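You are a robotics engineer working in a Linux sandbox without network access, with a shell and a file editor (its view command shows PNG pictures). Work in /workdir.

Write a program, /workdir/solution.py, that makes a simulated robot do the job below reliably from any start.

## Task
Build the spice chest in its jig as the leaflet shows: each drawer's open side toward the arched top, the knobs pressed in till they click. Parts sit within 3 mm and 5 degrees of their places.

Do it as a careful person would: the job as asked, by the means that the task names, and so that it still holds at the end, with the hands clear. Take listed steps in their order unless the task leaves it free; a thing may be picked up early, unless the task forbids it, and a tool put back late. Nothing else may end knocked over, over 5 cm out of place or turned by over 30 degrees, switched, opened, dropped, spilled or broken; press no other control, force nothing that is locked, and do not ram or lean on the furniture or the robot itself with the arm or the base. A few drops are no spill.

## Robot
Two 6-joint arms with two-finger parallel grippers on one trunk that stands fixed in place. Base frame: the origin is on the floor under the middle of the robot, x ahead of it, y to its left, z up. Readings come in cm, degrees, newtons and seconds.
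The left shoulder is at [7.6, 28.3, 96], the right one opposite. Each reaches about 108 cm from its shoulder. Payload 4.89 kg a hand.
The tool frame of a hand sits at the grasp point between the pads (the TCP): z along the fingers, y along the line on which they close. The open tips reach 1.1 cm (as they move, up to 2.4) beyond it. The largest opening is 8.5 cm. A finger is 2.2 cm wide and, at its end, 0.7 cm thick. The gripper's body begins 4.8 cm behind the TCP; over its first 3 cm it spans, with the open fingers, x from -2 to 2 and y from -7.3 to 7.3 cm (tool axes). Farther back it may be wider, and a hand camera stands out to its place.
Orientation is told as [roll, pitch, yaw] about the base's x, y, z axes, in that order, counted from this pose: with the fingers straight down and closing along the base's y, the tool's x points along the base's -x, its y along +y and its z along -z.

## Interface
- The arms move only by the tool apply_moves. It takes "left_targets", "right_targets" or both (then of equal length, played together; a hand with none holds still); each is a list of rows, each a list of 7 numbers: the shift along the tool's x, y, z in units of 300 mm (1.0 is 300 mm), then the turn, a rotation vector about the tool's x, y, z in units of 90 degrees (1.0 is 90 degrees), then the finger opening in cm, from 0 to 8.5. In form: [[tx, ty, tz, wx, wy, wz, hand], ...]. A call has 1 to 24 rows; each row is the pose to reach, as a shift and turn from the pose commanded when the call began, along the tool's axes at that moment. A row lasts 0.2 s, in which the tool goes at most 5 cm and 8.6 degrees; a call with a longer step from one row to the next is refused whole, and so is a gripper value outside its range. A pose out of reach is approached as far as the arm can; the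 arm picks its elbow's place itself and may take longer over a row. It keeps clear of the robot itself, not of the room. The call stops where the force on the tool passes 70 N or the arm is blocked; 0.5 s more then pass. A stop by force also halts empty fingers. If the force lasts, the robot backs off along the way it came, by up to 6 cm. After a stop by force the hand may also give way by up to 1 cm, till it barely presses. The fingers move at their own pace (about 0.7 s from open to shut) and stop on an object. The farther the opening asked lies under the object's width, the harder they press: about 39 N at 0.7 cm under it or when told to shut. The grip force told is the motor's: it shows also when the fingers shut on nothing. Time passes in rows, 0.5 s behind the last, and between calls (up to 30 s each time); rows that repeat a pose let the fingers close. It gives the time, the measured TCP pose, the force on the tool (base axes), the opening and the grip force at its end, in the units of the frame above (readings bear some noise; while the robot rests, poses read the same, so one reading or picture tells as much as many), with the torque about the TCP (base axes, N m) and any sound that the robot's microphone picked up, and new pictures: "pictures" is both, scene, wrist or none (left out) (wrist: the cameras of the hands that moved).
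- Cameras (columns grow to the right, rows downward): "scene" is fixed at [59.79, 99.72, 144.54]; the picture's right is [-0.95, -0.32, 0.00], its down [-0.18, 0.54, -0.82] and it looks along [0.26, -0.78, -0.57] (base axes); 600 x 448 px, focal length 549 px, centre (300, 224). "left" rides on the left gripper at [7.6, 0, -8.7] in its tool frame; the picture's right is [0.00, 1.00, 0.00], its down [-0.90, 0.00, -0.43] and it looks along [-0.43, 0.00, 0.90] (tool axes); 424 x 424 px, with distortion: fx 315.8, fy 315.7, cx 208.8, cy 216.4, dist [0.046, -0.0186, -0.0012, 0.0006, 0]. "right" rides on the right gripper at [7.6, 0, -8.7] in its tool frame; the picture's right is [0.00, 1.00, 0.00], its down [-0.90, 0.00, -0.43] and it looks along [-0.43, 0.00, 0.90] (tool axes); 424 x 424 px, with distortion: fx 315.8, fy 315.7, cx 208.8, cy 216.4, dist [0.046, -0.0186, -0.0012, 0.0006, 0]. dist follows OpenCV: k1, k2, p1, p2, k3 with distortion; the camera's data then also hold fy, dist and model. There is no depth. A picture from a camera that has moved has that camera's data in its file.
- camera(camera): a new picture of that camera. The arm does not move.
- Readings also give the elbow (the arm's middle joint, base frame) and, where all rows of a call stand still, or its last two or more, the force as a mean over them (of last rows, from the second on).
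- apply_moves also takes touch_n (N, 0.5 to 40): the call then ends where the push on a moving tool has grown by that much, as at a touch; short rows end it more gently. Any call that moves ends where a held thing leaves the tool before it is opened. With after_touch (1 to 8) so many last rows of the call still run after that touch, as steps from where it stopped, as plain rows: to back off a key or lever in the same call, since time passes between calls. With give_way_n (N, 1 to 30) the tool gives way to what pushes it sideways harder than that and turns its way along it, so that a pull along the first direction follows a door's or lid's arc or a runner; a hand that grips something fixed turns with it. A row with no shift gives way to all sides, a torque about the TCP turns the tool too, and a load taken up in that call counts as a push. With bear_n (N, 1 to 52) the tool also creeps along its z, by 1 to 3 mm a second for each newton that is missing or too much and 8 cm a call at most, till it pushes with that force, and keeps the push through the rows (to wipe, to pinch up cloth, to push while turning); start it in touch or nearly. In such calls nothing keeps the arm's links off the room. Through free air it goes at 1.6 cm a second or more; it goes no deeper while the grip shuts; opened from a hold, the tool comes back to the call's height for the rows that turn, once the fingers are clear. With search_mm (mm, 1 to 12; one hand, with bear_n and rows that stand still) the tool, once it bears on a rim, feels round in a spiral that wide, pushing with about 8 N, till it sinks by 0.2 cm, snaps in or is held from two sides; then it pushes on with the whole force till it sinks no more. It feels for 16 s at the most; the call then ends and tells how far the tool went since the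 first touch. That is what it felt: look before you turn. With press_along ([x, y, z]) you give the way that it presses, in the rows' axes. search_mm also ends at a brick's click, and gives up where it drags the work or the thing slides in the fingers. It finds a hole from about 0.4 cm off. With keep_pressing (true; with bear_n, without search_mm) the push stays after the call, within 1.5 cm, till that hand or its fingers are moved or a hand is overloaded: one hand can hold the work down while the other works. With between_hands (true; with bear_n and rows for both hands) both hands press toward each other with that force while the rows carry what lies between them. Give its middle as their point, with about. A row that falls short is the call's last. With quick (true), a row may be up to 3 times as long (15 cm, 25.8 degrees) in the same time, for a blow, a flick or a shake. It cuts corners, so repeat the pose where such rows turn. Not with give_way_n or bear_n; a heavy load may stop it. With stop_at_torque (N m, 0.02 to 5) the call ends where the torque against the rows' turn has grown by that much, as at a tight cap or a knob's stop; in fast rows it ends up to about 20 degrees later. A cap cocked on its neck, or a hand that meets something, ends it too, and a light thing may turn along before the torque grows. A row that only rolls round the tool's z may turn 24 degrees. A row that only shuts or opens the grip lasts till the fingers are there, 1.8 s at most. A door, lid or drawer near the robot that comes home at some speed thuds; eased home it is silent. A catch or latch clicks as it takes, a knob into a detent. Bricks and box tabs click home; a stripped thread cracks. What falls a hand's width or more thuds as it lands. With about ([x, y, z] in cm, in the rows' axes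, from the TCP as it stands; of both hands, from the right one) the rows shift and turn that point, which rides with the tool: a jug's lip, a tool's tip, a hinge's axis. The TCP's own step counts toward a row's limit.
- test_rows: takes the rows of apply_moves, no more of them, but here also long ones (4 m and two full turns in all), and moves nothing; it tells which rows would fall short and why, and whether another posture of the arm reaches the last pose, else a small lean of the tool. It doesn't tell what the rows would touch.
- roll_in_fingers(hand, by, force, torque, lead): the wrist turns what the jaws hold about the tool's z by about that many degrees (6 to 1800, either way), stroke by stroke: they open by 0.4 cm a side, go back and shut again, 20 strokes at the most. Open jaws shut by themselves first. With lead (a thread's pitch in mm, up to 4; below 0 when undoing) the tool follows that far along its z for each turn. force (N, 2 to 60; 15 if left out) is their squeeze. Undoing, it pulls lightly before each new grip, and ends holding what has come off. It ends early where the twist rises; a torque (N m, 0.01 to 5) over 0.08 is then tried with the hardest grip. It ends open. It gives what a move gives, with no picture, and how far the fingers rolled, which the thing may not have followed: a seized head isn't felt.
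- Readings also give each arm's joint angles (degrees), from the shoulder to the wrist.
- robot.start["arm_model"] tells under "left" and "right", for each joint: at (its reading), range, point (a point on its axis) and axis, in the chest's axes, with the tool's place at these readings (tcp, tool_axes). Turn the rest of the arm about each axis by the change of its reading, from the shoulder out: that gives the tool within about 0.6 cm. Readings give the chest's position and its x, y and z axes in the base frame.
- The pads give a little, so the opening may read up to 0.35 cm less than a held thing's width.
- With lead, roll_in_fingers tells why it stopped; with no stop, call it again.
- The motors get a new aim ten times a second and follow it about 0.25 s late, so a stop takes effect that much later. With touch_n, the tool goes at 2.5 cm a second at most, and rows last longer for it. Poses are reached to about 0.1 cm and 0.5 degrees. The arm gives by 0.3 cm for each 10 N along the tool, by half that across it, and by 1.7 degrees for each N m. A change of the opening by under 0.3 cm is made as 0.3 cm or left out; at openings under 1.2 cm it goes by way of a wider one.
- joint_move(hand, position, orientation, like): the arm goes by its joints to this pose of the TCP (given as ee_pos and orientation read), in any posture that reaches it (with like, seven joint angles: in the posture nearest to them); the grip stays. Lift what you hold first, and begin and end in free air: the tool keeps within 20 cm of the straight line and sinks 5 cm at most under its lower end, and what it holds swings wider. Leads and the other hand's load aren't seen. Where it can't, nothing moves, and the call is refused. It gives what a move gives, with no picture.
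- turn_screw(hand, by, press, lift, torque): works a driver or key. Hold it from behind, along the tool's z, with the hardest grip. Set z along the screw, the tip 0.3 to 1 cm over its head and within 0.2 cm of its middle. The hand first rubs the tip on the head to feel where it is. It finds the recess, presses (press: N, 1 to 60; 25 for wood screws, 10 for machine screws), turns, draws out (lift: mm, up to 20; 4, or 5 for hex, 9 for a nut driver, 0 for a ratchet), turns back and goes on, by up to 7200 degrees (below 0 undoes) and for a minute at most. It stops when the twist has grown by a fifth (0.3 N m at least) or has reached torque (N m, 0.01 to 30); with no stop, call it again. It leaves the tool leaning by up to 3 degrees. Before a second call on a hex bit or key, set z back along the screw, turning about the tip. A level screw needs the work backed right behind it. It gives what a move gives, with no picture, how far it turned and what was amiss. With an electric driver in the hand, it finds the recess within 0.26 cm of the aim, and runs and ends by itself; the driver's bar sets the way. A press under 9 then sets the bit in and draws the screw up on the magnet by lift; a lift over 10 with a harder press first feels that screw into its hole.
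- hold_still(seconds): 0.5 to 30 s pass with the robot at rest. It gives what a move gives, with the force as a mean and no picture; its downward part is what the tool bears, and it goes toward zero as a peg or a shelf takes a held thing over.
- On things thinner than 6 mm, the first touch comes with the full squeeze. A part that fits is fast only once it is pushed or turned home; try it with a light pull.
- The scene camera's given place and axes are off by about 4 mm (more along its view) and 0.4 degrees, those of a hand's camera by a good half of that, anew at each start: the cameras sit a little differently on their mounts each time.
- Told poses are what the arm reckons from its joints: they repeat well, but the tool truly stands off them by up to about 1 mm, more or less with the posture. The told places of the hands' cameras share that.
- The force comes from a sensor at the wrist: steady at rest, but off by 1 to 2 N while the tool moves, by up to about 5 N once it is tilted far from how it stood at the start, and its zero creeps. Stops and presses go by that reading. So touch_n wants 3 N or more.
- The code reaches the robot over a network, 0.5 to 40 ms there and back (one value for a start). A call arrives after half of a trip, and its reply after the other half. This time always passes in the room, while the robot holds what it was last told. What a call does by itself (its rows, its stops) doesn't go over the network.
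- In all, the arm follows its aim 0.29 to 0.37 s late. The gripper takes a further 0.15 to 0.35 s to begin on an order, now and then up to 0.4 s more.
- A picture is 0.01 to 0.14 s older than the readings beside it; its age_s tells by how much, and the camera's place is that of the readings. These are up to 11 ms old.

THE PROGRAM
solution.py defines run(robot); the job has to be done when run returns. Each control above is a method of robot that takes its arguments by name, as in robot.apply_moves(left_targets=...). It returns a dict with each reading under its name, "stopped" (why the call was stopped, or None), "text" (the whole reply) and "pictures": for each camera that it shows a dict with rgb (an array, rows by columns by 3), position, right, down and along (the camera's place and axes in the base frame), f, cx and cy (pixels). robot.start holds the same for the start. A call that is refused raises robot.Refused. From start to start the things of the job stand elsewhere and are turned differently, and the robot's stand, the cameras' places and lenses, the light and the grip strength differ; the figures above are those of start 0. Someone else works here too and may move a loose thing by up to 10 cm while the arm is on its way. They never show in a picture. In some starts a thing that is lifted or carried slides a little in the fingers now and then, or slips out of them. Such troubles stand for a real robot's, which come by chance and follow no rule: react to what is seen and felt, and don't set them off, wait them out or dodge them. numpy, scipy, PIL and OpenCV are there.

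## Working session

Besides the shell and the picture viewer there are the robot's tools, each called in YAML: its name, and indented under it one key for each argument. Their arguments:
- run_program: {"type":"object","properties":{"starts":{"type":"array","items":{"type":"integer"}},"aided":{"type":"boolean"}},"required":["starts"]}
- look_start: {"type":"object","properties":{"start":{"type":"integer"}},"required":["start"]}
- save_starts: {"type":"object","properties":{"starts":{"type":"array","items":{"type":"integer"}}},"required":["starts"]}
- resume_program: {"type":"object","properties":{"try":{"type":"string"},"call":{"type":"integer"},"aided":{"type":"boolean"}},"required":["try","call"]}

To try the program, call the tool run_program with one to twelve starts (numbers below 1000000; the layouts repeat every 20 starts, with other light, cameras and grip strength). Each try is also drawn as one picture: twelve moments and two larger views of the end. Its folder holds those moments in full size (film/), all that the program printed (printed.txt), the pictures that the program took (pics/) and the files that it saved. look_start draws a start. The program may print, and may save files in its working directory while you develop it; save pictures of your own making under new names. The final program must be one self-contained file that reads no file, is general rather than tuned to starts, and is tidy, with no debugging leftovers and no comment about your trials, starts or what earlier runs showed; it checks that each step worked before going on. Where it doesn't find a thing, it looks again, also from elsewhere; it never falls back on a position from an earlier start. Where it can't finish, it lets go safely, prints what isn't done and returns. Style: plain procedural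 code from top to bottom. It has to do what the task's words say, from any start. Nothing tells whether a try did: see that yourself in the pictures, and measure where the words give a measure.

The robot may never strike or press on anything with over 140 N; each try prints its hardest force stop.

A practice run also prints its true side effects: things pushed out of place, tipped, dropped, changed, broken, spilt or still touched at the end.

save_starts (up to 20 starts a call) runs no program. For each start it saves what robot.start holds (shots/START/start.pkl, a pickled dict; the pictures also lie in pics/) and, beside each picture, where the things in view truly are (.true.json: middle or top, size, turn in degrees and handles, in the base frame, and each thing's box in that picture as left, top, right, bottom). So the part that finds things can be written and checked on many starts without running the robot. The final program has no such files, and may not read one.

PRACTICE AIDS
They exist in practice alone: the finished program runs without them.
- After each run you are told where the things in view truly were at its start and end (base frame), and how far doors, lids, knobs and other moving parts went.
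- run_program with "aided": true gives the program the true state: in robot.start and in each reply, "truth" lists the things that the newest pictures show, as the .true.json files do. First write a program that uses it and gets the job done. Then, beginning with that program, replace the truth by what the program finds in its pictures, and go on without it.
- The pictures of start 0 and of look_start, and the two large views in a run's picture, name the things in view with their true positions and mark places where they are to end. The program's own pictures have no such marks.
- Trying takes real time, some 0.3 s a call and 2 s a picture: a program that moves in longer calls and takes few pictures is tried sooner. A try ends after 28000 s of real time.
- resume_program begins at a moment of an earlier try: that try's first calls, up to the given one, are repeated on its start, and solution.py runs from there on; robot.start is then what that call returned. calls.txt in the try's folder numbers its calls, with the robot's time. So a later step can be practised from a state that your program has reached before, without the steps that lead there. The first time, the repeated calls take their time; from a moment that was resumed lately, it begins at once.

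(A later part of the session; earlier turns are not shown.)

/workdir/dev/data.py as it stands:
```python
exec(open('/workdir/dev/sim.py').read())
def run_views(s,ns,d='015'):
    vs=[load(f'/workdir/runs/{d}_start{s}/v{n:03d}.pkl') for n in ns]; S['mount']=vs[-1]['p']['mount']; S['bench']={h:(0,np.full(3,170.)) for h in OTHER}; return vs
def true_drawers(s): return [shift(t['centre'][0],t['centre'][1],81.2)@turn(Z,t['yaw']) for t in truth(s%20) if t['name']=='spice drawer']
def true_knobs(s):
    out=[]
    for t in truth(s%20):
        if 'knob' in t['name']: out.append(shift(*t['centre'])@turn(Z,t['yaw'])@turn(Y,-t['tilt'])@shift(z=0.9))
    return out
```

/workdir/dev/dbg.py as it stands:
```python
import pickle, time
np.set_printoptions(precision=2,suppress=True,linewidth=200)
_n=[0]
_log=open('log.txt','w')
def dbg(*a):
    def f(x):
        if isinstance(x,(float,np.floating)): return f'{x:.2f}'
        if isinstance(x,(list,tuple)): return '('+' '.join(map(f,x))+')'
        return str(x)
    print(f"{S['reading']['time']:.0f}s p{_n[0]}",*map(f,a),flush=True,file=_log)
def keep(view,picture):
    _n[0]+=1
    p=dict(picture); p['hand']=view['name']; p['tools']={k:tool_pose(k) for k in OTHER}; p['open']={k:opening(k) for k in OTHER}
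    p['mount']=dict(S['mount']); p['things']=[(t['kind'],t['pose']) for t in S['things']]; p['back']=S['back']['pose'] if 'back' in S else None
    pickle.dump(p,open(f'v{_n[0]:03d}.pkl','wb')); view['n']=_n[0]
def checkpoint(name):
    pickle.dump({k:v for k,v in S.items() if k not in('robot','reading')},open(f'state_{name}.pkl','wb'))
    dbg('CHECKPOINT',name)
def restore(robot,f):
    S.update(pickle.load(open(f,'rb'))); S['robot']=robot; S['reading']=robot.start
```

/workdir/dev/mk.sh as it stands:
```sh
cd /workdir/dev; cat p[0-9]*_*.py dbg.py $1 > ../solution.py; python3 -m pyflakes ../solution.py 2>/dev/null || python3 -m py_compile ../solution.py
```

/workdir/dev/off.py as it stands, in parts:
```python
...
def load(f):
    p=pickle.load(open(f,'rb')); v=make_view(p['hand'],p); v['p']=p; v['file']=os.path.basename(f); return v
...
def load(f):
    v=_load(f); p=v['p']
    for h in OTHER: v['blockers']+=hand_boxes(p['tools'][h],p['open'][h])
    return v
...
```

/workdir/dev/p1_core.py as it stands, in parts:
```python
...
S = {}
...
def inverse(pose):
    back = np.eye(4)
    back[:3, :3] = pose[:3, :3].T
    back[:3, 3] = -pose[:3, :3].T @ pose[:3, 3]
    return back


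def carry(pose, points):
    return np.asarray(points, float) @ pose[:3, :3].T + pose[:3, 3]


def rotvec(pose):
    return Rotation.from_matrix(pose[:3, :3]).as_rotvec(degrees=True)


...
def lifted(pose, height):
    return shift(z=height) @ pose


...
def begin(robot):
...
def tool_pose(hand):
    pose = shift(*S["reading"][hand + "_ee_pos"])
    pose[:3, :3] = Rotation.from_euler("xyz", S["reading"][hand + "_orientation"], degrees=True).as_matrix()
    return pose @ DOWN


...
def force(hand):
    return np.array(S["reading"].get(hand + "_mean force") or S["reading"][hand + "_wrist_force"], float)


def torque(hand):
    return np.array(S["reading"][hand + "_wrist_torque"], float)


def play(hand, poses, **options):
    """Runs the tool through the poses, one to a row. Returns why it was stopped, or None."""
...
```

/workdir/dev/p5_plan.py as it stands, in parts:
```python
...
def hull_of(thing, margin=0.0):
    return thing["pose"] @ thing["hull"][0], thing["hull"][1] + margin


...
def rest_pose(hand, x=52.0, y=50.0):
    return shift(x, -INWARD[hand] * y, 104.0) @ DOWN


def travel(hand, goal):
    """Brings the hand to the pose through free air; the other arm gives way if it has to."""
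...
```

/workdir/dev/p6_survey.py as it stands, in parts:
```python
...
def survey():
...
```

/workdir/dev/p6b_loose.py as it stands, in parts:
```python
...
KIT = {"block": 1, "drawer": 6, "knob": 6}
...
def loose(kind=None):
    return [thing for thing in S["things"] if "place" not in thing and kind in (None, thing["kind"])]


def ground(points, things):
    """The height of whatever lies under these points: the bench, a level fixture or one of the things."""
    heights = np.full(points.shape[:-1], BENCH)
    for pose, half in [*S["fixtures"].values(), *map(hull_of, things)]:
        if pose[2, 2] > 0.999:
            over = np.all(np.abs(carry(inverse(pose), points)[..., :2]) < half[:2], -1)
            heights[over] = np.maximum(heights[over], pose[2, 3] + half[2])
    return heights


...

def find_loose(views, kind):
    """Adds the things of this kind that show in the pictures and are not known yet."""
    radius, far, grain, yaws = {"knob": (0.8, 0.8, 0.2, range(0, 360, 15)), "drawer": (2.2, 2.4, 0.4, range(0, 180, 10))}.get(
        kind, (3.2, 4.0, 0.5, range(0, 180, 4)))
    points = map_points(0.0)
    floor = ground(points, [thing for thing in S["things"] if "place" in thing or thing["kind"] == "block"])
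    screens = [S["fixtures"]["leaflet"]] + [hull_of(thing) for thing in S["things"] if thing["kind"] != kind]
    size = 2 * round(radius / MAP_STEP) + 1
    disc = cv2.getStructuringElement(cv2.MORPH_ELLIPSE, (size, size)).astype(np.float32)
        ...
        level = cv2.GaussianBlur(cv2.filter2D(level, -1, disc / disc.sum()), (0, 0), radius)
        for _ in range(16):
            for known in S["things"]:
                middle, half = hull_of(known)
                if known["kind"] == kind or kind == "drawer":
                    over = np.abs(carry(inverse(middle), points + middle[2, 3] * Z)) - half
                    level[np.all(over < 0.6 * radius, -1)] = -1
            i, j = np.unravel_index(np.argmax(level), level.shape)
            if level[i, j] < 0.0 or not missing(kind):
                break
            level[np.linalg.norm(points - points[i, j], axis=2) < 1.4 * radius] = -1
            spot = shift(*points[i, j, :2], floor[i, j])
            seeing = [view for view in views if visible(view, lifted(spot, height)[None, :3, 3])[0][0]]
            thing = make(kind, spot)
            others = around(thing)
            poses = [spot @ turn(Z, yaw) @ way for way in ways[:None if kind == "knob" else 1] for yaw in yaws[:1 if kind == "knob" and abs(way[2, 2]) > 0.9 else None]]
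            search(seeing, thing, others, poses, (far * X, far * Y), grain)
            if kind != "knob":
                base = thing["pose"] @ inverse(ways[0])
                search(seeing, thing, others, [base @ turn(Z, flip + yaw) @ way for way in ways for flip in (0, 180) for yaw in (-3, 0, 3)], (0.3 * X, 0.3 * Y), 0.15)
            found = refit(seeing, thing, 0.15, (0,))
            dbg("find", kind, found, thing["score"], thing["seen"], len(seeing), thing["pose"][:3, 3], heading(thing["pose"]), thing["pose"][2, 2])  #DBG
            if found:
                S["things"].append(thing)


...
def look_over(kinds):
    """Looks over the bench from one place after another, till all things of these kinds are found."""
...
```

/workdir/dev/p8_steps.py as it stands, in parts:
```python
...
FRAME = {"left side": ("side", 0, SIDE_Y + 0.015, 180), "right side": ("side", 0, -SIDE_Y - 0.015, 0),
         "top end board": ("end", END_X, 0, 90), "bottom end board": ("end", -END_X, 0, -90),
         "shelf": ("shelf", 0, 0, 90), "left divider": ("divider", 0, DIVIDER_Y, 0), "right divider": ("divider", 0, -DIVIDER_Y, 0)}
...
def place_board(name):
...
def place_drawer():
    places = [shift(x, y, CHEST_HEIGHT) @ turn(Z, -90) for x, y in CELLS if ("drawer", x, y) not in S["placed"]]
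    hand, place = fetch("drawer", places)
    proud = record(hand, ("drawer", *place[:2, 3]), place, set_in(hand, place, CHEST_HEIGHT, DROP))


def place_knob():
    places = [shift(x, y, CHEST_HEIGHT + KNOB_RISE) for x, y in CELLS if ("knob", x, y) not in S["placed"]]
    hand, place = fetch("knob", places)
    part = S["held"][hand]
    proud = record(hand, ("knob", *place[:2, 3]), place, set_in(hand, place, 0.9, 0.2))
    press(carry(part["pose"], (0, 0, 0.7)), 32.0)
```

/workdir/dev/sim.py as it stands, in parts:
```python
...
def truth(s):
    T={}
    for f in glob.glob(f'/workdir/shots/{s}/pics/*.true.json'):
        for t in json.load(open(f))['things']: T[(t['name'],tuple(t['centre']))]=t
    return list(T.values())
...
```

View /workdir/start0/pics/000_scene.png

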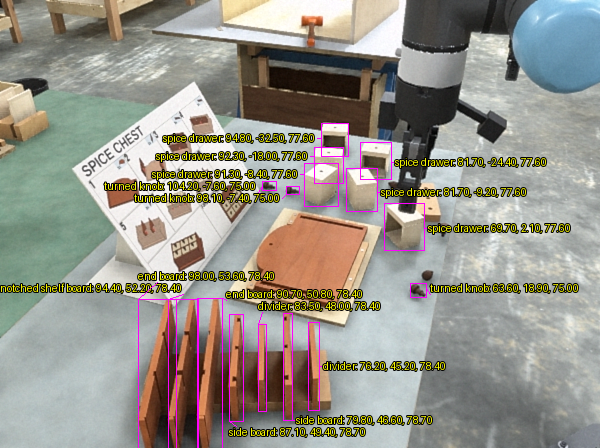

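```bash
cd /workdir/dev; python3 - <<'E'
exec(open('/workdir/dev/data.py').read())
jy=pickle.load(open('/workdir/dev/jy.pkl','rb')); jy[9]=6.0
for s in range(20):
    T=truth(s)
    print(s,'jy %.0f'%jy[s],'D',' '.join('(%.0f,%.0f,%.0f)'%(t['centre'][0],t['centre'][1],t['yaw']) for t in T if t['name']=='spice drawer'),'K',' '.join('(%.0f,%.0f,%.1f,y%.0f,t%.0f)'%(*t['centre'],t['yaw'],t.get('tilt',0)) for t in T if 'knob' in t['name']))
E
```

```text
0 jy 16 D (70,2,-48) (82,-9,122) (95,-32,13) (91,-8,-106) (92,-18,-168) (82,-24,4) K (98,-7,75.0,y179,t90) (64,19,75.0,y148,t90) (104,-8,75.0,y173,t88)
1 jy 6 D (80,-12,-178) (92,-15,-163) (107,-44,-180) (101,-26,177) (70,-40,-158) (81,-47,-173) K (90,-27,75.0,y-62,t90) (92,-23,75.0,y-2,t90) (88,-37,75.0,y-95,t88)
2 jy 1 D (80,-49,35) (110,-33,-138) (84,-38,-57) (67,-6,46) (84,-25,-93) (94,-51,-95) K (99,-29,75.0,y29,t90) (88,-49,75.0,y-177,t90) (70,-18,75.0,y109,t88)
3 jy -0 D (68,-43,46) (89,-20,82) (70,-9,19) (90,-48,86) (109,-26,-122) (82,-47,85) K (93,-38,75.0,y140,t90) (62,-24,75.6,y35,t0) (90,-32,75.0,y149,t90)
4 jy 6 D (86,-19,122) (108,-33,-119) (89,-29,-140) (99,-22,177) (75,-38,-142) (95,-42,55) K (97,-15,75.0,y156,t90) (86,-12,74.8,y26,t74) (80,-15,74.8,y-26,t73)
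5 jy 5 D (92,-17,-112) (86,-27,112) (87,-37,-63) (101,-9,89) (98,-30,-92) (101,-43,-170) K (77,-42,75.0,y-27,t90) (71,-15,75.0,y-139,t90) (62,-9,75.6,y-11,t0)
6 jy 6 D (70,-5,-22) (81,-46,64) (85,-19,-179) (97,-22,-86) (72,-41,94) (103,-35,50) K (74,-32,75.0,y-14,t90) (87,-12,74.8,y-98,t74) (66,-32,75.0,y85,t90)
7 jy 6 D (79,-13,178) (78,-45,31) (88,-25,52) (97,-14,-59) (88,-35,154) (107,-32,-19) K (66,-37,75.0,y57,t90) (68,-29,75.0,y71,t90) (62,-31,75.0,y61,t88)
8 jy 11 D (80,-9,112) (75,-41,-41) (97,-39,22) (92,-17,-160) (105,-19,13) (102,-29,-130) K (62,8,75.0,y-116,t90) (72,-18,74.8,y69,t74) (85,-39,75.0,y127,t90)
9 jy 6 D (65,-5,179) (106,-42,165) (92,-26,-175) (103,-27,-73) (77,-39,-28) (89,-44,-147) K (75,-26,75.0,y-27,t90) (101,-18,75.0,y142,t90) (71,6,74.8,y-29,t73)
10 jy 16 D (69,-1,-20) (74,-27,-133) (81,-38,-126) (90,-10,154) (88,-20,-38) (103,-21,-56) K (82,-9,75.0,y-174,t90) (62,12,75.0,y-161,t90) (99,-30,75.0,y1,t88)
11 jy -4 D (96,-56,-64) (99,-36,-95) (83,-48,-166) (68,-4,39) (87,-38,-174) (97,-47,84) K (66,-26,75.0,y126,t90) (88,-23,75.0,y-34,t90) (70,-46,75.0,y165,t88)
12 jy 11 D (90,-26,-178) (69,-3,85) (110,-25,-154) (67,13,60) (94,-13,-40) (72,-38,-10) K (71,5,75.0,y162,t90) (83,-23,75.0,y138,t90) (65,-23,75.0,y-10,t88)
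13 jy 7 D (92,-21,155) (96,-29,179) (87,-33,91) (105,-32,-121) (74,-43,64) (88,-45,-5) K (68,11,75.0,y-131,t90) (63,-12,75.6,y-107,t0) (99,-18,75.0,y56,t90)
14 jy -4 D (73,-54,-73) (104,-22,140) (66,-43,95) (97,-48,-97) (70,-18,67) (107,-37,-16) K (63,-30,75.6,y-2,t0) (76,-30,75.0,y99,t90) (99,-55,75.0,y-70,t90)
15 jy 6 D (83,-46,157) (92,-36,180) (82,-17,-123) (69,-0,-127) (103,-23,-53) (67,-35,13) K (67,8,75.0,y11,t90) (65,-16,75.6,y-150,t0) (94,-11,74.8,y-29,t74)
16 jy 1 D (67,10,164) (68,-13,157) (84,-38,-105) (86,-18,170) (104,-30,-2) (96,-41,19) K (65,-27,75.6,y-119,t0) (103,-42,75.0,y-61,t90) (63,-31,75.0,y-107,t90)
17 jy -4 D (84,-24,-145) (64,-38,84) (89,-35,13) (93,-25,-90) (75,-48,148) (109,-46,-143) K (91,-50,75.0,y-162,t90) (74,-17,75.9,y163,t90) (87,-42,75.0,y12,t90)
18 jy 12 D (83,-37,-172) (108,-28,134) (97,-36,-107) (103,-6,86) (97,-19,139) (83,-14,79) K (72,16,75.0,y-78,t90) (66,-9,74.8,y78,t74) (82,-26,75.0,y-149,t88)
19 jy 6 D (71,13,71) (90,-30,-40) (68,-40,102) (95,-15,-61) (82,-22,89) (101,-25,33) K (65,-9,75.0,y57,t90) (69,2,74.8,y-16,t73) (63,-3,75.0,y-6,t88)
```

```bash
cd /workdir/dev; cat > ex10.py <<'E'
def run(robot):
    begin(robot)
    survey()
    travel("left", rest_pose("left"))
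    look_over(["block","drawer"])
    del S["fixtures"]["unseen"]
    dbg('things',[(t['kind'],t['pose'][:3,3]) for t in loose() if t['kind'] in KIT])
    checkpoint('survey')
    for name in FRAME:
        place_board(name)
    checkpoint('frame')
    for k in range(6):
        place_drawer()
        checkpoint('d%d'%k)
    for k in range(6):
        place_knob()
        checkpoint('k%d'%k)
E
sh mk.sh ex10.py
```

```text
(no output)
```

run_program:
  starts: [13]

```text
start 13: the program crashed; ended at 715 s after 292 calls; force stops 0; side effects: none; picture: runs/016_start13/film.png
truly, at the start (base frame, cm): divider middle [77.1, 41.4, 78.4], turned -99.0 degrees; side board middle [80.9, 40.8, 78.7], turned -99.0 degrees; divider middle [84.8, 40.2, 78.4], turned 81.0 degrees; side board middle [88.6, 39.6, 78.7], turned 81.0 degrees; end board middle [92.5, 39.0, 78.4], turned -99.0 degrees; notched shelf board middle [96.3, 38.4, 78.4], turned -99.0 degrees; end board middle [100.2, 37.8, 78.4], turned 81.0 degrees; spice drawer middle [91.8, -20.6, 77.6], turned 155.0 degrees; spice drawer middle [95.7, -28.9, 77.6], turned 179.0 degrees; spice drawer middle [87.4, -33.0, 77.6], turned 91.0 degrees; spice drawer middle [104.9, -31.6, 77.6], turned -121.0 degrees; spice drawer middle [73.9, -42.7, 77.6], turned 64.0 degrees; spice drawer middle [88.0, -44.7, 77.6], turned -5.0 degrees; turned knob middle [68.0, 11.2, 75.0], turned -131.0 degrees; turned knob middle [62.7, -11.6, 75.6], turned -107.0 degrees; turned knob middle [99.2, -18.2, 75.0], turned 56.0 degrees
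truly, at the end (base frame, cm): divider middle [85.0, 9.8, 79.9], turned 180.0 degrees; side board middle [85.0, 17.6, 79.5], turned 180.0 degrees; divider middle [85.0, 2.1, 79.9], turned 0.0 degrees; side board middle [84.9, -5.7, 79.5], turned 0.0 degrees; end board middle [79.1, 6.0, 79.9], turned -90.0 degrees; notched shelf board middle [85.0, 5.9, 79.9], turned -90.0 degrees; end board middle [90.8, 5.9, 79.9], turned 90.0 degrees; spice drawer middle [82.1, -1.8, 79.9], turned -90.0 degrees; spice drawer middle [87.8, -1.7, 79.9], turned -90.0 degrees; spice drawer middle [82.1, 6.0, 79.9], turned -90.0 degrees; spice drawer middle [104.9, -31.6, 77.6], turned -121.0 degrees; spice drawer middle [73.9, -42.7, 77.6], turned 64.0 degrees; spice drawer middle [82.1, 13.6, 79.9], turned -90.0 degrees; turned knob middle [68.0, 11.2, 75.0], turned -131.0 degrees; turned knob middle [62.7, -11.6, 75.6], turned -107.0 degrees; turned knob middle [99.2, -18.2, 75.0], turned 56.0 degrees
Traceback (most recent call last):
  File "solution.py", line 1533, in run
    place_drawer()
    ~~~~~~~~~~~~^^
  File "solution.py", line 1491, in place_drawer
    hand, place = fetch("drawer", places)
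                  ~~~~~^^^^^^^^^^^^^^^^^^
  File "solution.py", line 1473, in fetch
    part = inspect(min(OTHER, key=lambda hand: np.linalg.norm(part["pose"][:3, 3] - S["shoulder"][hand])), part)
  File "solution.py", line 1118, in inspect
    raise Trouble(f"the {kind} was not made out where it lay")
<run_path>.Trouble: the drawer was not made out where it lay
```

```bash
cd /workdir/runs/016_start13; cut -c1-230 log.txt | sed -n '1,400p' | grep -v "^.* find " | awk 'NR<12 || /CHECK/ {print; if(/frame/) f=1; next} f{print}' | head -120
```

```text
6s p2 survey 0.94 [84.5  6. ] 0.00 0.63 [88.  39.5] -8.00
11s p3 leaflet [22.06  4.07 -2.2 ] -1.84 50.23 1.00
27s p7 calibrate left 6 [84.86  6.   76.33] [-0.    0.   -0.09] 0.91 [-0.02 -0.02  0.39] [-0.03  0.06  0.  ]
46s p11 calibrate right 10 [84.93  6.07 76.33] [-0.01  0.   -0.03] 0.90 [-0.12 -0.2  -0.12] [-0.08 -0.06 -0.25]
60s p13 boards [0.8  0.84 0.89 0.96 0.86 0.79 0.78]
```

```bash
cd /workdir/runs/016_start13; cut -c1-200 log.txt | sed -n '6,400p' | awk '/CHECKPOINT survey/{print; s=1} /CHECKPOINT frame/{s=0} !s||/PLACED|probe [1-9]/{print}' | head -150
```

```text
76s p17 find block False 0.41 162.00 1 [ 65.5 -24.8  85.1] 88.00 1.00
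76s p17 find block False 0.34 222.00 2 [ 65.5 -24.8  85.1] 88.00 1.00
76s p17 find block False 0.46 105.00 1 [ 65.5  -26.85  85.1 ] -92.00 1.00
76s p17 find block False 0.00 0.00 0 [100.2  10.2  85.1] -3.00 1.00
76s p17 find block False 0.00 0.00 0 [104.7  10.7  85.1] -3.00 1.00
76s p17 find block False 0.00 0.00 0 [100.95  15.2   85.1 ] -3.00 1.00
76s p17 find block False 0.00 0.00 0 [96.45 14.95 85.1 ] -3.00 1.00
76s p17 find block False 0.00 0.00 0 [105.45  15.2   85.1 ] -3.00 1.00
76s p17 find block False 0.00 0.00 0 [87.2 28.7 85.1] -3.00 1.00
76s p17 find block False 0.00 0.00 0 [51.2  24.45 76.1 ] -3.00 1.00
76s p17 find block False 0.00 0.00 0 [51.45 32.7  76.1 ] -3.00 1.00
76s p17 find block False 0.00 0.00 0 [55.2 28.7 76.1] -3.00 1.00
76s p17 find block False 0.00 0.00 0 [51.7 37.2 76.1] -3.00 1.00
76s p17 find block False 0.00 0.00 0 [50.95 19.95 76.1 ] -3.00 1.00
76s p17 find block False 0.00 0.00 0 [ 96.7 -73.8  85.1] -3.00 1.00
76s p17 find block False 0.00 0.00 0 [110.7   16.45  85.1 ] -3.00 1.00
76s p17 find drawer False 0.19 165.00 1 [ 70.45 -41.7   83.  ] 123.00 -1.00
76s p17 find drawer False 0.19 265.00 2 [ 97.2 -30.7  83. ] 67.00 -1.00
76s p17 find drawer False 0.12 296.00 2 [ 72.35 -39.65  83.  ] 177.00 -1.00
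76s p17 find drawer False 0.17 482.00 3 [ 85.95 -30.55  83.  ] 180.00 -1.00
76s p17 find drawer False 0.16 221.00 1 [ 85.75 -12.7   90.2 ] -10.00 1.00
76s p17 find drawer False 0.18 210.00 1 [70.65 -8.2  90.2 ] 180.00 1.00
76s p17 find drawer False 0.15 145.00 1 [100.05 -10.05  83.  ] 77.00 -1.00
76s p17 find drawer False 0.18 84.00 1 [99.1   6.55 90.2 ] -87.00 1.00
76s p17 find drawer False 0.16 334.00 2 [ 88.1 -22.1  83. ] 70.00 -1.00
76s p17 find drawer False 0.00 0.00 0 [96.3  6.3 90.2] -3.00 1.00
76s p17 find drawer False 0.00 0.00 0 [99.8  4.8 90.2] -3.00 1.00
76s p17 find drawer False 0.00 0.00 0 [93.3   5.55 90.2 ] -3.00 1.00
76s p17 find drawer False 0.00 0.00 0 [99.05  7.8  90.2 ] -3.00 1.00
76s p17 find drawer False 0.00 0.00 0 [70.05 15.3  90.2 ] -3.00 1.00
76s p17 find drawer False 0.00 0.00 0 [69.55 18.8  90.2 ] -3.00 1.00
76s p17 find drawer False 0.00 0.00 0 [ 84.8 -71.7  90.2] -3.00 1.00
76s p17 find drawer False 0.31 118.00 1 [ 71.73 -41.63  85.4 ] -110.00 0.00
76s p17 find drawer False 0.20 245.00 2 [100.76 -31.86  85.4 ] -113.00 0.00
76s p17 find drawer False 0.23 256.00 2 [ 89.93 -21.54  85.4 ] -27.00 0.00
76s p17 find drawer False 0.31 340.00 3 [100.67 -32.05  85.4 ] -120.00 0.00
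76s p17 find drawer False 0.15 145.00 1 [90.32 -9.86 85.4 ] -83.00 0.00
76s p17 find drawer False 0.28 157.00 1 [ 71.9 -10.5  85.4] 180.00 0.00
76s p17 find drawer False 0.17 393.00 3 [ 86.93 -35.2   85.4 ] -170.00 0.00
76s p17 find drawer False 0.21 145.00 1 [ 78.   -42.75  85.4 ] -90.00 0.00
76s p17 find drawer False 0.17 139.00 1 [102.87   9.76  85.4 ] 123.00 0.00
76s p17 find drawer False 0.31 118.00 1 [ 71.83 -41.73  85.4 ] -110.00 0.00
76s p17 find drawer False 0.16 225.00 1 [104.55  -6.64  85.4 ] 87.00 0.00
76s p17 find drawer False 0.00 0.00 0 [101.86   4.2   85.4 ] -3.00 0.00
76s p17 find drawer False 0.00 0.00 0 [98.36  5.7  85.4 ] -3.00 0.00
76s p17 find drawer False 0.00 0.00 0 [101.11   7.2   85.4 ] -3.00 0.00
76s p17 find drawer False 0.00 0.00 0 [95.36  6.45 85.4 ] -3.00 0.00
76s p17 find drawer False 0.00 0.00 0 [ 77.11 -61.55  85.4 ] -3.00 0.00
76s p17 find drawer False 0.30 204.00 1 [ 70.83 -37.89  86.4 ] 63.00 0.00
76s p17 find drawer False 0.23 354.00 2 [ 98.72 -32.8   86.4 ] 150.00 0.00
76s p17 find drawer False 0.12 381.00 2 [ 70.95 -40.57  86.4 ] -10.00 0.00
76s p17 find drawer False 0.24 590.00 3 [ 85.05 -35.35  86.4 ] 90.00 0.00
76s p17 find drawer False 0.26 225.00 1 [ 89.35 -10.86  86.4 ] -177.00 0.00
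76s p17 find drawer False 0.22 105.00 1 [74.6  -8.24 86.4 ] -3.00 0.00
76s p17 find drawer False 0.24 256.00 2 [ 88.38 -22.04  86.4 ] -117.00 0.00
76s p17 find drawer False 0.27 56.00 1 [97.66  8.6  86.4 ] -87.00 0.00
76s p17 find drawer False 0.11 225.00 1 [99.47 -3.12 86.4 ] 110.00 0.00
76s p17 find drawer False 0.00 0.00 0 [103.65   5.11  86.4 ] -3.00 0.00
76s p17 find drawer False 0.00 0.00 0 [100.15   6.61  86.4 ] -3.00 0.00
76s p17 find drawer False 0.00 0.00 0 [102.9    8.11  86.4 ] -3.00 0.00
76s p17 find drawer False 0.00 0.00 0 [97.15  7.36 86.4 ] -3.00 0.00
76s p17 find drawer False 0.00 0.00 0 [111.15  -3.14  86.4 ] -3.00 0.00
76s p17 find drawer False 0.00 0.00 0 [93.65 25.36 86.4 ] -3.00 0.00
76s p17 find drawer False 0.00 0.00 0 [94.15 29.61 86.4 ] -3.00 0.00
76s p17 find knob False 0.49 73.00 1 [63.3  -6.1  84.07] -105.00 0.28
76s p17 find knob False 0.39 93.00 1 [61.55 -0.35 84.  ] -105.00 0.00
76s p17 find knob False 0.33 92.00 1 [65.9  5.8 84. ] 30.00 0.00
76s p17 find knob False 0.23 90.00 1 [ 61.3  -11.75  84.07] 135.00 0.28
76s p17 find knob False 0.27 88.00 1 [ 62.4  -28.2   84.07] -30.00 0.28
76s p17 find knob False 0.00 0.00 0 [81.2  21.95 84.  ] 0.00 0.00
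76s p17 find knob False 0.00 0.00 0 [99.95  8.45 84.  ] 0.00 0.00
76s p17 find knob False 0.00 0.00 0 [102.95  13.45  84.  ] 0.00 0.00
76s p17 find knob False 0.00 0.00 0 [ 53.2 -72.8  75. ] 0.00 0.00
76s p17 find knob False 0.00 0.00 0 [ 53.2  -71.55  75.  ] 0.00 0.00
76s p17 find knob False 0.00 0.00 0 [ 53.2 -70.3  75. ] 0.00 0.00
76s p17 find knob False 0.00 0.00 0 [ 53.2  -69.05  75.  ] 0.00 0.00
76s p17 find knob False 0.00 0.00 0 [ 53.2 -67.8  75. ] 0.00 0.00
76s p17 find knob False 0.00 0.00 0 [ 53.2  -66.55  75.  ] 0.00 0.00
76s p17 find knob False 0.00 0.00 0 [ 53.2 -65.3  75. ] 0.00 0.00
76s p17 find knob False 0.00 0.00 0 [ 53.2  -64.05  75.  ] 0.00 0.00
91s p18 find block False 0.41 162.00 1 [ 65.5 -24.8  85.1] -92.00 1.00
91s p18 find block False 0.46 105.00 1 [ 65.5  -26.85  85.1 ] 88.00 1.00
91s p18 find block False 0.41 162.00 1 [ 65.5 -24.8  85.1] 88.00 1.00
91s p18 find block False 0.00 0.00 0 [82.45 16.95 85.1 ] -3.00 1.00
91s p18 find block False 0.45 203.00 1 [102.85  -7.8   85.1 ] 179.00 1.00
91s p18 find block False 0.00 0.00 0 [100.2  10.2  85.1] -3.00 1.00
91s p18 find block False 0.00 0.00 0 [104.7  10.7  85.1] -3.00 1.00
91s p18 find block False 0.00 0.00 0 [69.95 36.95 85.1 ] -3.00 1.00
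91s p18 find block False 0.00 0.00 0 [67.45 -6.05 85.1 ] -3.00 1.00
91s p18 find block False 0.00 0.00 0 [101.2  15.2  85.1] -3.00 1.00
91s p18 find block False 0.00 0.00 0 [105.7  15.2  85.1] -3.00 1.00
91s p18 find block False 0.00 0.00 0 [95.95 21.2  85.1 ] -3.00 1.00
91s p18 find block False 0.00 0.00 0 [97.2  29.95 85.1 ] -3.00 1.00
91s p18 find block False 0.00 0.00 0 [100.2  19.7  85.1] -3.00 1.00
91s p18 find block False 0.00 0.00 0 [111.45  16.45  85.1 ] -3.00 1.00
91s p18 find block False 0.00 0.00 0 [49.7  35.45 76.1 ] -3.00 1.00
91s p18 find drawer False 0.19 165.00 1 [ 70.45 -41.7   83.  ] 123.00 -1.00
91s p18 find drawer False 0.18 265.00 2 [ 97.1 -30.7  83. ] 67.00 -1.00
91s p18 find drawer False 0.12 296.00 2 [ 72.35 -39.65  83.  ] 177.00 -1.00
91s p18 find drawer False 0.17 482.00 3 [ 85.95 -30.55  83.  ] 180.00 -1.00
91s p18 find drawer False 0.16 221.00 1 [ 85.75 -12.7   90.2 ] -10.00 1.00
91s p18 find drawer False 0.34 184.00 1 [72.95 17.5  83.  ] -90.00 -1.00
91s p18 find drawer False 0.00 0.00 0 [82.8   1.55 90.2 ] -3.00 1.00
91s p18 find drawer False 0.00 0.00 0 [79.05 19.05 90.2 ] -3.00 1.00
91s p18 find drawer False 0.00 0.00 0 [ 65.55 -19.7   90.2 ] -3.00 1.00
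91s p18 find drawer False 0.15 145.00 1 [100.05 -10.05  83.  ] 77.00 -1.00
91s p18 find drawer False 0.18 84.00 1 [99.1   6.55 90.2 ] -87.00 1.00
91s p18 find drawer False 0.00 0.00 0 [81.8  17.55 90.2 ] -3.00 1.00
91s p18 find drawer False 0.16 334.00 2 [ 88.1 -22.1  83. ] 70.00 -1.00
91s p18 find drawer False 0.00 0.00 0 [67.55 -0.2  90.2 ] -3.00 1.00
91s p18 find drawer False 0.32 178.00 1 [ 77.8 -12.4  90.2] 90.00 1.00
91s p18 find drawer False 0.00 0.00 0 [96.3  6.3 90.2] -3.00 1.00
91s p18 find drawer False 0.31 118.00 1 [ 71.73 -41.63  85.4 ] -110.00 0.00
91s p18 find drawer False 0.20 245.00 2 [100.76 -31.86  85.4 ] -113.00 0.00
91s p18 find drawer False 0.23 256.00 2 [ 89.93 -21.54  85.4 ] -27.00 0.00
91s p18 find drawer False 0.31 340.00 3 [100.67 -32.05  85.4 ] -120.00 0.00
91s p18 find drawer False 0.15 145.00 1 [90.32 -9.86 85.4 ] -83.00 0.00
91s p18 find drawer False 0.16 204.00 1 [76.25 20.29 85.4 ] 163.00 0.00
91s p18 find drawer False 0.13 225.00 1 [78.22 -7.17 85.4 ] -160.00 0.00
91s p18 find drawer False 0.16 225.00 1 [104.55  -6.64  85.4 ] 87.00 0.00
91s p18 find drawer False 0.00 0.00 0 [80.61 15.45 85.4 ] -3.00 0.00
91s p18 find drawer False 0.17 393.00 3 [ 86.93 -35.2   85.4 ] -170.00 0.00
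91s p18 find drawer False 0.00 0.00 0 [83.36 13.95 85.4 ] -3.00 0.00
91s p18 find drawer False 0.21 145.00 1 [ 78.   -42.75  85.4 ] -90.00 0.00
91s p18 find drawer False 0.17 139.00 1 [102.87   9.76  85.4 ] 123.00 0.00
91s p18 find drawer False 0.00 0.00 0 [68.11 -5.05 85.4 ] -3.00 0.00
91s p18 find drawer False 0.31 118.00 1 [ 71.83 -41.73  85.4 ] -110.00 0.00
91s p18 find drawer False 0.00 0.00 0 [99.86  5.7  85.4 ] -3.00 0.00
91s p18 find drawer False 0.30 204.00 1 [ 70.83 -37.89  86.4 ] 63.00 0.00
91s p18 find drawer False 0.23 354.00 2 [ 98.72 -32.8   86.4 ] 150.00 0.00
91s p18 find drawer False 0.12 381.00 2 [ 70.95 -40.57  86.4 ] -10.00 0.00
91s p18 find drawer False 0.24 590.00 3 [ 85.05 -35.35  86.4 ] 90.00 0.00
91s p18 find drawer False 0.26 225.00 1 [ 89.35 -10.86  86.4 ] -177.00 0.00
91s p18 find drawer False 0.29 185.00 1 [73.05 21.   86.4 ] 90.00 0.00
91s p18 find drawer False 0.24 256.00 2 [ 88.38 -22.04  86.4 ] -117.00 0.00
91s p18 find drawer False 0.13 145.00 1 [76.77 -8.84 86.4 ] -43.00 0.00
91s p18 find drawer False 0.00 0.00 0 [82.9  18.86 86.4 ] -3.00 0.00
91s p18 find drawer False 0.27 56.00 1 [97.66  8.6  86.4 ] -87.00 0.00
91s p18 find drawer False 0.00 0.00 0 [86.9   1.36 86.4 ] -3.00 0.00
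91s p18 find drawer False 0.11 225.00 1 [99.47 -3.12 86.4 ] 110.00 0.00
91s p18 find drawer False 0.00 0.00 0 [ 68.9  -19.64  86.4 ] -3.00 0.00
91s p18 find drawer False 0.00 0.00 0 [85.65 17.36 86.4 ] -3.00 0.00
91s p18 find drawer False 0.00 0.00 0 [71.4  -0.64 86.4 ] -3.00 0.00
91s p18 find drawer False 0.00 0.00 0 [103.65   5.11  86.4 ] -3.00 0.00
91s p18 find knob False 0.31 87.00 1 [74.7  34.05 84.  ] 45.00 0.00
91s p18 find knob False 0.29 80.00 1 [80.95 32.8  84.  ] -60.00 0.00
91s p18 find knob False 0.34 93.00 1 [65.25  1.35 84.  ] -90.00 0.00
91s p18 find knob False 0.37 92.00 1 [62.85  7.1  84.  ] -120.00 0.00
91s p18 find knob False 0.56 39.00 1 [62.75 -6.3  84.  ] -90.00 0.00
91s p18 find knob False 0.66 32.00 1 [ 61.25 -16.2   85.5 ] 0.00 1.00
```

```bash
cd /workdir/runs/016_start13; grep -v "find .* False" log.txt | cut -c1-170 | awk '/CHECKPOINT survey/{print; s=1} /CHECKPOINT frame/{s=0;f=1} f||(s&&/PLACED|probe [1-9]/){print}' | grep -v "find knob\|find block" | head -90
```

```text
178s p25 CHECKPOINT survey
224s p32 PLACED left side 0.83 481.00 [-0.01  0.02 -0.01] [-0.1   0.04 -0.13]
267s p39 PLACED right side 0.88 353.00 [ 0.01  0.   -0.04] [ 0.26  0.01 -0.07]
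306s p46 PLACED top end board 0.85 493.00 [-0.04  0.08 -0.  ] [ 0.34  0.04 -0.09]
354s p53 probe 1 None [0.95 0.24 0.94] -0.02 [ 0.02 -0.02 -0.02] [ 0.02 -0.11  0.09] None
363s p55 PLACED bottom end board 0.85 439.00 [ 0.03 -0.    0.01] [ 0.05 -0.02 -0.05]
401s p62 PLACED shelf 0.96 431.00 [ 0.08  0.02 -0.  ] [ 0.06 -0.02 -0.13]
442s p69 PLACED left divider 0.99 150.00 [ 0.   -0.03 -0.  ] [-0.02  0.01 -0.3 ]
488s p76 PLACED right divider 0.97 152.00 [-0.02  0.09  0.02] [-0.12 -0.03  0.01]
488s p76 CHECKPOINT frame
488s p76 pairing ((20.00 20.00 20.00 20.00 20.00 20.00))
491s p77 find drawer True 0.75 301.00 1 [105.06 -31.47  81.19] 58.61 1.00
491s p77 find drawer True 0.92 301.00 1 [ 95.76 -28.67  81.21] 178.63 1.00
491s p77 find drawer True 0.86 228.00 1 [ 91.9  -20.4   81.22] 155.43 1.00
491s p77 find drawer True 0.92 191.00 1 [ 87.44 -32.85  81.22] 91.11 1.00
491s p77 pairing ((3.00 2.00 2.00 2.00 2.00 2.00) (20.00 3.00 2.00 2.00 1.00 1.00) (20.00 4.00 2.00 3.00 1.00 1.00) (20.00 3.00 2.00 2.00 2.00 1.00))
491s p77 plan drawer right [ 95.76 -28.67  81.21] tilt 15.10 15.00 camera up -0.26 4.80 via None [ 2.85 -7.7 ]
505s p78 before pick drawer right 0.99 176.00 [-0.05 -0.    0.01] [-0.07 -0.06 -0.01]
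511s p78 gripped 4.81 [ 0.27 -0.48  0.5 ] [0.08 0.06 0.05] [ 0.01 -0.05  0.02]
516s p78 lifted None 4.81 [ 0.1  -0.59 -0.93]
535s p80 held 0.65 321.00 [-0.04  0.04 -0.  ] [-0.05 -0.13  0.05] (0.90 0.00 0.90 1.00 0.90 0.80 1.00 0.90)
538s p82 held 0.80 319.00 [ 0.01 -0.03 -0.01] [-0.03 -0.02  0.13] (1.00 0.90 0.90 1.00 0.90 0.80 1.00 0.90)
538s p82 aim off [ 0.02 -0.03 -0.  ] [-0.13 -0.24  0.16] seat [ 2.82 -7.71  7.2 ]
542s p82 probe 0 None [-0.04 -0.26 -0.54] -0.09 [-0.03  0.    0.  ] [0.16 0.16 0.18] None
545s p82 down False [-0.03  0.    3.13] [-0.21 -0.46 -0.02] [ 0.06 -0.02 -0.03] None
549s p84 PLACED (drawer 2.85 -7.70) 1.00 118.00 [-0.03  0.01  0.02] [0.03 0.01 0.05]
549s p84 CHECKPOINT d0
549s p84 pairing ((3.00 2.00 2.00 2.00 2.00) (20.00 4.00 3.00 1.00 1.00) (20.00 3.00 2.00 2.00 1.00))
554s p85 gone knob [ 98.84 -18.76  75.  ] 0.00 65.00
554s p85 gone knob [ 92.8  -10.75  75.  ] 0.24 85.00
554s p85 find drawer True 0.92 260.00 1 [ 91.92 -20.38  81.18] 155.54 1.00
554s p85 pairing ((3.00 2.00 2.00 2.00 2.00) (20.00 3.00 2.00 2.00 1.00) (20.00 4.00 3.00 1.00 1.00))
554s p85 plan drawer right [ 91.92 -20.38  81.18] tilt 0.22 0.00 camera up 0.00 6.80 via None [-2.85 -7.7 ]
568s p86 before pick drawer right 1.00 186.00 [-0.1   0.02  0.06] [-0.43  0.08 -0.22]
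574s p86 gripped 6.80 [ 0.28 -0.27  0.  ] [0.06 0.   0.02] [ 0.05 -0.01  0.  ]
580s p86 lifted None 6.80 [ 0.04  0.12 -1.6 ]
593s p88 held 0.73 335.00 [-0.05  0.14 -0.02] [ 0.09  0.01 -0.04] (0.60 0.00 1.00 0.90 0.90 0.90 0.90 0.90 1.00)
596s p90 held 0.84 334.00 [ 0.02 -0.03  0.03] [-0.01  0.03 -0.07] (1.00 0.00 0.90 1.00 0.80 0.90 0.90 1.00 0.00)
596s p90 aim off [ 0.03 -0.02 -0.02] [ 0.28 -0.06 -0.3 ] seat [-2.9  -7.71  7.2 ]
600s p90 probe 0 None [ 0.69 -0.1  -0.09] 0.12 [ 0.04 -0.03  0.01] [-0.02  0.24  0.2 ] None
603s p90 down False [ 0.01 -0.02  3.07] [0.52 0.3  0.13] [-0.06  0.05  0.02] None
607s p92 PLACED (drawer -2.85 -7.70) 1.00 116.00 [ 0.02 -0.06  0.04] [-0.33  0.04 -0.19]
607s p92 CHECKPOINT d1
607s p92 pairing ((3.00 2.00 2.00 2.00) (20.00 3.00 2.00 2.00))
612s p93 find drawer True 0.88 249.00 1 [ 87.46 -32.89  81.19] 91.22 1.00
612s p93 find drawer True 0.80 193.00 1 [ 88.16 -44.63  81.17] -4.65 1.00
612s p93 find drawer True 0.96 146.00 1 [105.11 -31.51  81.17] -121.35 1.00
612s p93 pairing ((50.00 50.00 50.00 50.00) (20.00 3.00 2.00 2.00) (2.00 1.00 1.00 1.00) (50.00 50.00 50.00 50.00))
612s p93 plan drawer right [ 87.46 -32.89  81.19] tilt 7.54 7.50 camera up -0.13 4.80 via None [-2.85  0.  ]
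621s p94 before pick drawer right 0.99 176.00 [-0.08  0.08  0.04] [-0.15  0.18 -0.15]
627s p94 gripped 4.81 [ 0.05 -0.79 -0.11] [0.14 0.05 0.02] [ 0.01 -0.02  0.06]
633s p94 lifted None 4.81 [-0.58 -0.83 -1.33]
649s p96 held 0.68 318.00 [-0.18  0.04 -0.02] [-0.07 -0.43  0.  ] (0.50 1.00 1.00 1.00 0.70 1.00 0.90 1.00 1.00 1.00)
652s p98 held 0.78 317.00 [ 0.02  0.01 -0.02] [-0.11 -0.    0.08] (0.20 0.90 1.00 0.90 0.70 1.00 0.90 1.00 1.00 1.00)
652s p98 aim off [ 0.   -0.04 -0.01] [0.09 0.18 0.1 ] seat [-2.86 -0.03  7.2 ]
656s p98 probe 0 None [-0.28 -0.19  0.14] -0.07 [-0.01 -0.05 -0.04] [0.09 0.18 0.1 ] None
659s p98 down False [-0.03 -0.03  3.11] [-0.25 -0.38  0.32] [ 0.04 -0.01  0.  ] None
663s p100 PLACED (drawer -2.85 0.00) 1.00 126.00 [ 0.01 -0.04  0.01] [-0.2   0.04  0.  ]
663s p100 CHECKPOINT d2
663s p100 pairing ((50.00 50.00 50.00) (2.00 1.00 1.00) (50.00 50.00 50.00))
670s p101 find drawer True 0.98 221.00 1 [ 88.15 -44.53  81.2 ] -4.64 1.00
670s p101 pairing ((50.00 50.00 50.00) (50.00 50.00 50.00) (2.00 1.00 1.00))
670s p101 plan drawer right [ 88.15 -44.53  81.2 ] tilt 15.19 15.00 camera up -0.26 6.80 via None [-2.85  7.7 ]
675s p102 before pick drawer right 1.00 186.00 [-0.03 -0.    0.02] [0.02 0.06 0.08]
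681s p102 gripped 6.80 [0.52 0.83 0.3 ] [-0.13  0.04  0.05] [0.02 0.   0.07]
687s p102 lifted None 6.80 [-0.3   0.54 -1.29]
701s p104 held 0.67 307.00 [-0.06 -0.06 -0.07] [ 0.33 -0.08 -0.02] (1.00 0.90 0.80 1.00 0.70 0.80 0.80 1.00 1.00 1.00 1.00)
704s p106 held 0.76 300.00 [ 0.03 -0.    0.01] [-0.05 -0.14 -0.04] (1.00 0.90 0.70 1.00 0.60 1.00 0.60 1.00 0.00 1.00 1.00)
704s p106 aim off [ 0.03 -0.06  0.1 ] [ 0.28 -0.03  0.02] seat [-2.85  7.66  7.2 ]
708s p106 probe 0 None [0.16 0.18 0.07] 0.02 [0.02 0.02 0.03] [ 0.28 -0.03  0.02] None
711s p106 down False [0.01 0.02 3.15] [-0.06  0.03  0.  ] [-0.03 -0.04  0.  ] None
715s p108 PLACED (drawer -2.85 7.70) 1.00 96.00 [ 0.07 -0.03  0.02] [-0.1  -0.19  0.21]
715s p108 CHECKPOINT d3
715s p108 pairing ((50.00 50.00) (50.00 50.00))
```

```bash
cd /workdir/dev; python3 - <<'E'
import re
f='p6b_loose.py'; s=open(f).read()
s=s.replace('''    for pose, half in [*S["fixtures"].values(), *map(hull_of, things)]:''','''    for pose, half in [*(b for name, b in S["fixtures"].items() if name != "unseen"), *map(hull_of, things)]:''')
s=s.replace('if level[i, j] < 0.0 or','if level[i, j] < 0.02 or')
s=s.replace('''            if found:
                S["things"].append(thing)
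''','''            if found and not any(overlap(thing, known) for known in S["things"]):
                S["things"].append(thing)
''')
s=s.replace('''def find_loose(views, kind):''','''def overlap(thing, other):
    """Whether the two would stand in one another."""
    a, b = ((body["pose"] if body["kind"] == "knob" else hull_of(body)[0])[:3, 3] for body in (thing, other))
    return any(np.all(np.abs(carry(inverse(middle), point)) < half + 0.3) for point, (middle, half) in ((a, hull_of(other)), (b, hull_of(thing))))


def find_loose(views, kind):''')
open(f,'w').write(s)
E
cat > lg.sh <<'E'
# lg.sh run [from-pattern] [to-pattern]: log without the noise
grep -v "find .* False" /workdir/runs/$1/log.txt | sed 's/  */ /g; s/\[ /[/g; s/ \]/]/g' | awk -v a="${2:-.}" -v b="${3:-zzzz}" '$0~a{f=1} f{print} f&&$0~b{exit}' | cut -c1-${W:-190}
E
cat > ex10.py <<'E'
def run(robot):
    begin(robot)
    survey()
    travel("left", rest_pose("left"))
    look_over(["block","drawer"])
    del S["fixtures"]["unseen"]
    dbg('things',[(t['kind'],t['pose'][:3,3]) for t in loose() if t['kind'] in KIT])
    checkpoint('survey')
    for name in FRAME:
        place_board(name)
    checkpoint('frame')
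    for k in range(6):
        place_drawer()
        checkpoint('d%d'%k)
    for k in range(6):
        place_knob()
        checkpoint('k%d'%k)
E
sh mk.sh ex10.py
```

```text
(no output)
```

run_program:
  starts: [13]

```text
start 13: the program crashed; ended at 327 s after 153 calls; force stops 0; side effects: chest divider1 is still touched; picture: runs/017_start13/film.png
truly, at the start (base frame, cm): divider middle [77.1, 41.4, 78.4], turned -99.0 degrees; side board middle [80.9, 40.8, 78.7], turned -99.0 degrees; divider middle [84.8, 40.2, 78.4], turned 81.0 degrees; side board middle [88.6, 39.6, 78.7], turned 81.0 degrees; end board middle [92.5, 39.0, 78.4], turned -99.0 degrees; notched shelf board middle [96.3, 38.4, 78.4], turned -99.0 degrees; end board middle [100.2, 37.8, 78.4], turned 81.0 degrees; spice drawer middle [91.8, -20.6, 77.6], turned 155.0 degrees; spice drawer middle [95.7, -28.9, 77.6], turned 179.0 degrees; spice drawer middle [87.4, -33.0, 77.6], turned 91.0 degrees; spice drawer middle [104.9, -31.6, 77.6], turned -121.0 degrees; spice drawer middle [73.9, -42.7, 77.6], turned 64.0 degrees; spice drawer middle [88.0, -44.7, 77.6], turned -5.0 degrees; turned knob middle [68.0, 11.2, 75.0], turned -131.0 degrees; turned knob middle [62.7, -11.6, 75.6], turned -107.0 degrees; turned knob middle [99.2, -18.2, 75.0], turned 56.0 degrees
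truly, at the end (base frame, cm): divider middle [76.7, 41.5, 88.9], turned -99.0 degrees; side board middle [84.9, 17.6, 79.6], turned 180.0 degrees; divider middle [84.4, 40.3, 78.4], turned 81.0 degrees; side board middle [84.9, -5.7, 79.6], turned 0.0 degrees; end board middle [79.1, 5.9, 79.9], turned -90.0 degrees; notched shelf board middle [84.9, 6.0, 82.9], turned -90.0 degrees; end board middle [90.7, 5.9, 79.9], turned 90.0 degrees; spice drawer middle [91.8, -20.6, 77.6], turned 155.0 degrees; spice drawer middle [95.7, -28.9, 77.6], turned 179.0 degrees; spice drawer middle [87.4, -33.0, 77.6], turned 91.0 degrees; spice drawer middle [104.9, -31.6, 77.6], turned -121.0 degrees; spice drawer middle [73.9, -42.7, 77.6], turned 64.0 degrees; spice drawer middle [88.0, -44.7, 77.6], turned -5.0 degrees; turned knob middle [68.0, 11.2, 75.0], turned -131.0 degrees; turned knob middle [62.7, -11.6, 75.6], turned -107.0 degrees; turned knob middle [99.2, -18.2, 75.0], turned 56.0 degrees
Traceback (most recent call last):
  File "solution.py", line 1536, in run
    place_board(name)
    ~~~~~~~~~~~^^^^^^
  File "solution.py", line 1467, in place_board
    record("left", name, place, set_in("left", place, 0.7 if kind == "side" else CHEST_HEIGHT))
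                                ~~~~~~^^^^^^^^^^^^^^^^^^^^^^^^^^^^^^^^^^^^^^^^^^^^^^^^^^^^^^^^
  File "solution.py", line 1393, in set_in
    travel(hand, drawn_back(hand, lifted(seat, entry) @ part["grasp"], 3.0 if part["kind"] == "knob" else 4.2))
    ~~~~~~^^^^^^^^^^^^^^^^^^^^^^^^^^^^^^^^^^^^^^^^^^^^^^^^^^^^^^^^^^^^^^^^^^^^^^^^^^^^^^^^^^^^^^^^^^^^^^^^^^^^^
  File "solution.py", line 706, in travel
    raise Trouble(f"the {hand} arm has no free way")
<run_path>.Trouble: the left arm has no free way
```

```bash
cd /workdir/dev; sh lg.sh 017_start13 "survey 0" "CHECKPOINT survey" | tail -18; sh lg.sh 017_start13 "PLACED bottom"
```

```text
11s p3 leaflet [22.06 4.07 -2.18] -1.82 48.98 0.98
27s p7 calibrate left 6 [84.86 6. 76.33] [-0. 0. -0.11] 0.91 [0. -0.01 0.4] [-0.03 0.02 0.01]
46s p11 calibrate right 10 [84.93 6.07 76.33] [0. 0. -0.05] 0.91 [-0.12 -0.18 -0.12] [-0.07 -0.07 -0.25]
60s p13 boards [0.82 0.86 0.88 0.96 0.88 0.79 0.78]
76s p17 find block True 0.97 269.00 2 [73.44 -23.95 76.16] -0.28 1.00
76s p17 find drawer True 0.70 890.00 3 [104.99 -31.53 81.23] 58.58 1.00
76s p17 find drawer True 0.91 245.00 1 [73.94 -42.58 81.21] 64.15 1.00
76s p17 find drawer True 0.89 757.00 3 [87.39 -32.9 81.25] 91.10 1.00
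76s p17 find drawer True 0.84 788.00 3 [91.84 -20.48 81.24] 155.39 1.00
76s p17 find drawer True 0.82 600.00 2 [88.06 -44.6 81.23] -4.65 1.00
76s p17 find drawer True 0.92 539.00 3 [95.72 -28.73 81.22] 178.58 1.00
76s p17 find knob True 0.94 87.00 1 [65.79 -3.68 74.99] -92.15 0.25
76s p17 find knob True 0.93 87.00 1 [68.67 12.01 75.06] 90.57 0.07
76s p17 find knob True 0.95 87.00 1 [63.13 3.96 75.] -86.76 0.07
76s p17 find knob True 0.97 165.00 2 [64.03 -26.54 75.05] -28.40 0.26
76s p17 find knob True 0.92 142.00 3 [98.66 -18.89 75.07] 173.35 0.03
76s p17 things ((block [73.44 -23.95 76.16]) (drawer [104.99 -31.53 81.23]) (drawer [73.94 -42.58 81.21]) (drawer [87.39 -32.9 81.25]) (drawer [91.84 -20.48 81.24]) (drawer [88.06 -44.6 81.2
76s p17 CHECKPOINT survey
267s p49 PLACED bottom end board 0.84 440.00 [0. -0.03 0.] [-0.2 -0.1 -0.04]
267s p49 grasp shelf tilt 0 offset 0 depth 1.50 flip 0 lean 0
275s p50 before pick shelf left 0.92 203.00 [-0.21 0.07 -0.] [0.19 -0.08 0.01]
281s p50 gripped 0.81 [-0.7 0.35 1.4] [-0.09 -0.13 -0.01] [-0.05 0. 0.09]
286s p50 lifted None 0.81 [-0.71 0.77 -0.38]
292s p52 held 0.63 394.00 [0.1 -0.05 -0.14] [-0.02 0.4 0.01] (0.10 1.00 1.00 0.80 0.80)
296s p54 held 0.67 421.00 [0.01 -0.04 -0.02] [0.07 -0.06 0.04] (0.20 1.00 1.00 0.60 0.70)
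296s p54 aim off [-0.05 -0.05 0.02] [0.07 0.24 0.09] seat [-0.03 0.03 7.2]
299s p54 probe 0 None [1.13 0.13 1.64] 0.18 [0.03 -0.02 0.08] [-0.13 0.34 -0.01] None
302s p54 down True [0.11 -0.04 2.93] [1.18 2.11 -1.74] [-0.02 -0.03 0.] None
306s p56 PLACED shelf 0.54 548.00 [0.08 0.15 2.98] [0.08 -0.11 -0.]
306s p56 grasp divider tilt 0 offset -2.85 depth 1.50 flip 0 lean 0
311s p57 before pick divider left 0.88 138.00 [-0.3 0.5 -0.02] [0. 0.1 -0.01]
317s p57 gripped 0.81 [0.2 0.13 1.01] [-0.04 -0.07 0.01] [0.12 -0.06 0.18]
322s p57 lifted None 0.81 [-0.54 0.59 0.12]
```

```bash
cd /workdir/runs/017_start13; awk '$0~/ (29[89]|30[0-6])\./' calls.txt | cut -c1-160; head -3 calls.txt | cut -c1-200
```

```text
141 299.0 s apply_moves
142 302.4 s apply_moves
143 304.0 s apply_moves
144 306.1 s apply_moves
145 306.1 s camera
146 306.1 s camera
1 3.1 s apply_moves
2 3.1 s camera
3 6.0 s apply_moves
```

```bash
cd /workdir/dev; cat > ex11.py <<'E'
def run(robot):
    begin(robot)
    h='left'; S['grip'][h]=0.0
    t=S['command'][h]
    print(robot.start['text'][:600]); print(list(robot.start))
    for k in range(1,16):
        st=play(h,[lifted(t,-0.2*k)]*2,touch_n=30.)
        dbg(k,st,(tool_pose(h)-t)[:3,3],rotvec(tool_pose(h)@inverse(t)),force(h),torque(h),S['reading'].get('sound'))
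        if st: break
E
sh mk.sh ex11.py
```

```text
(no output)
```

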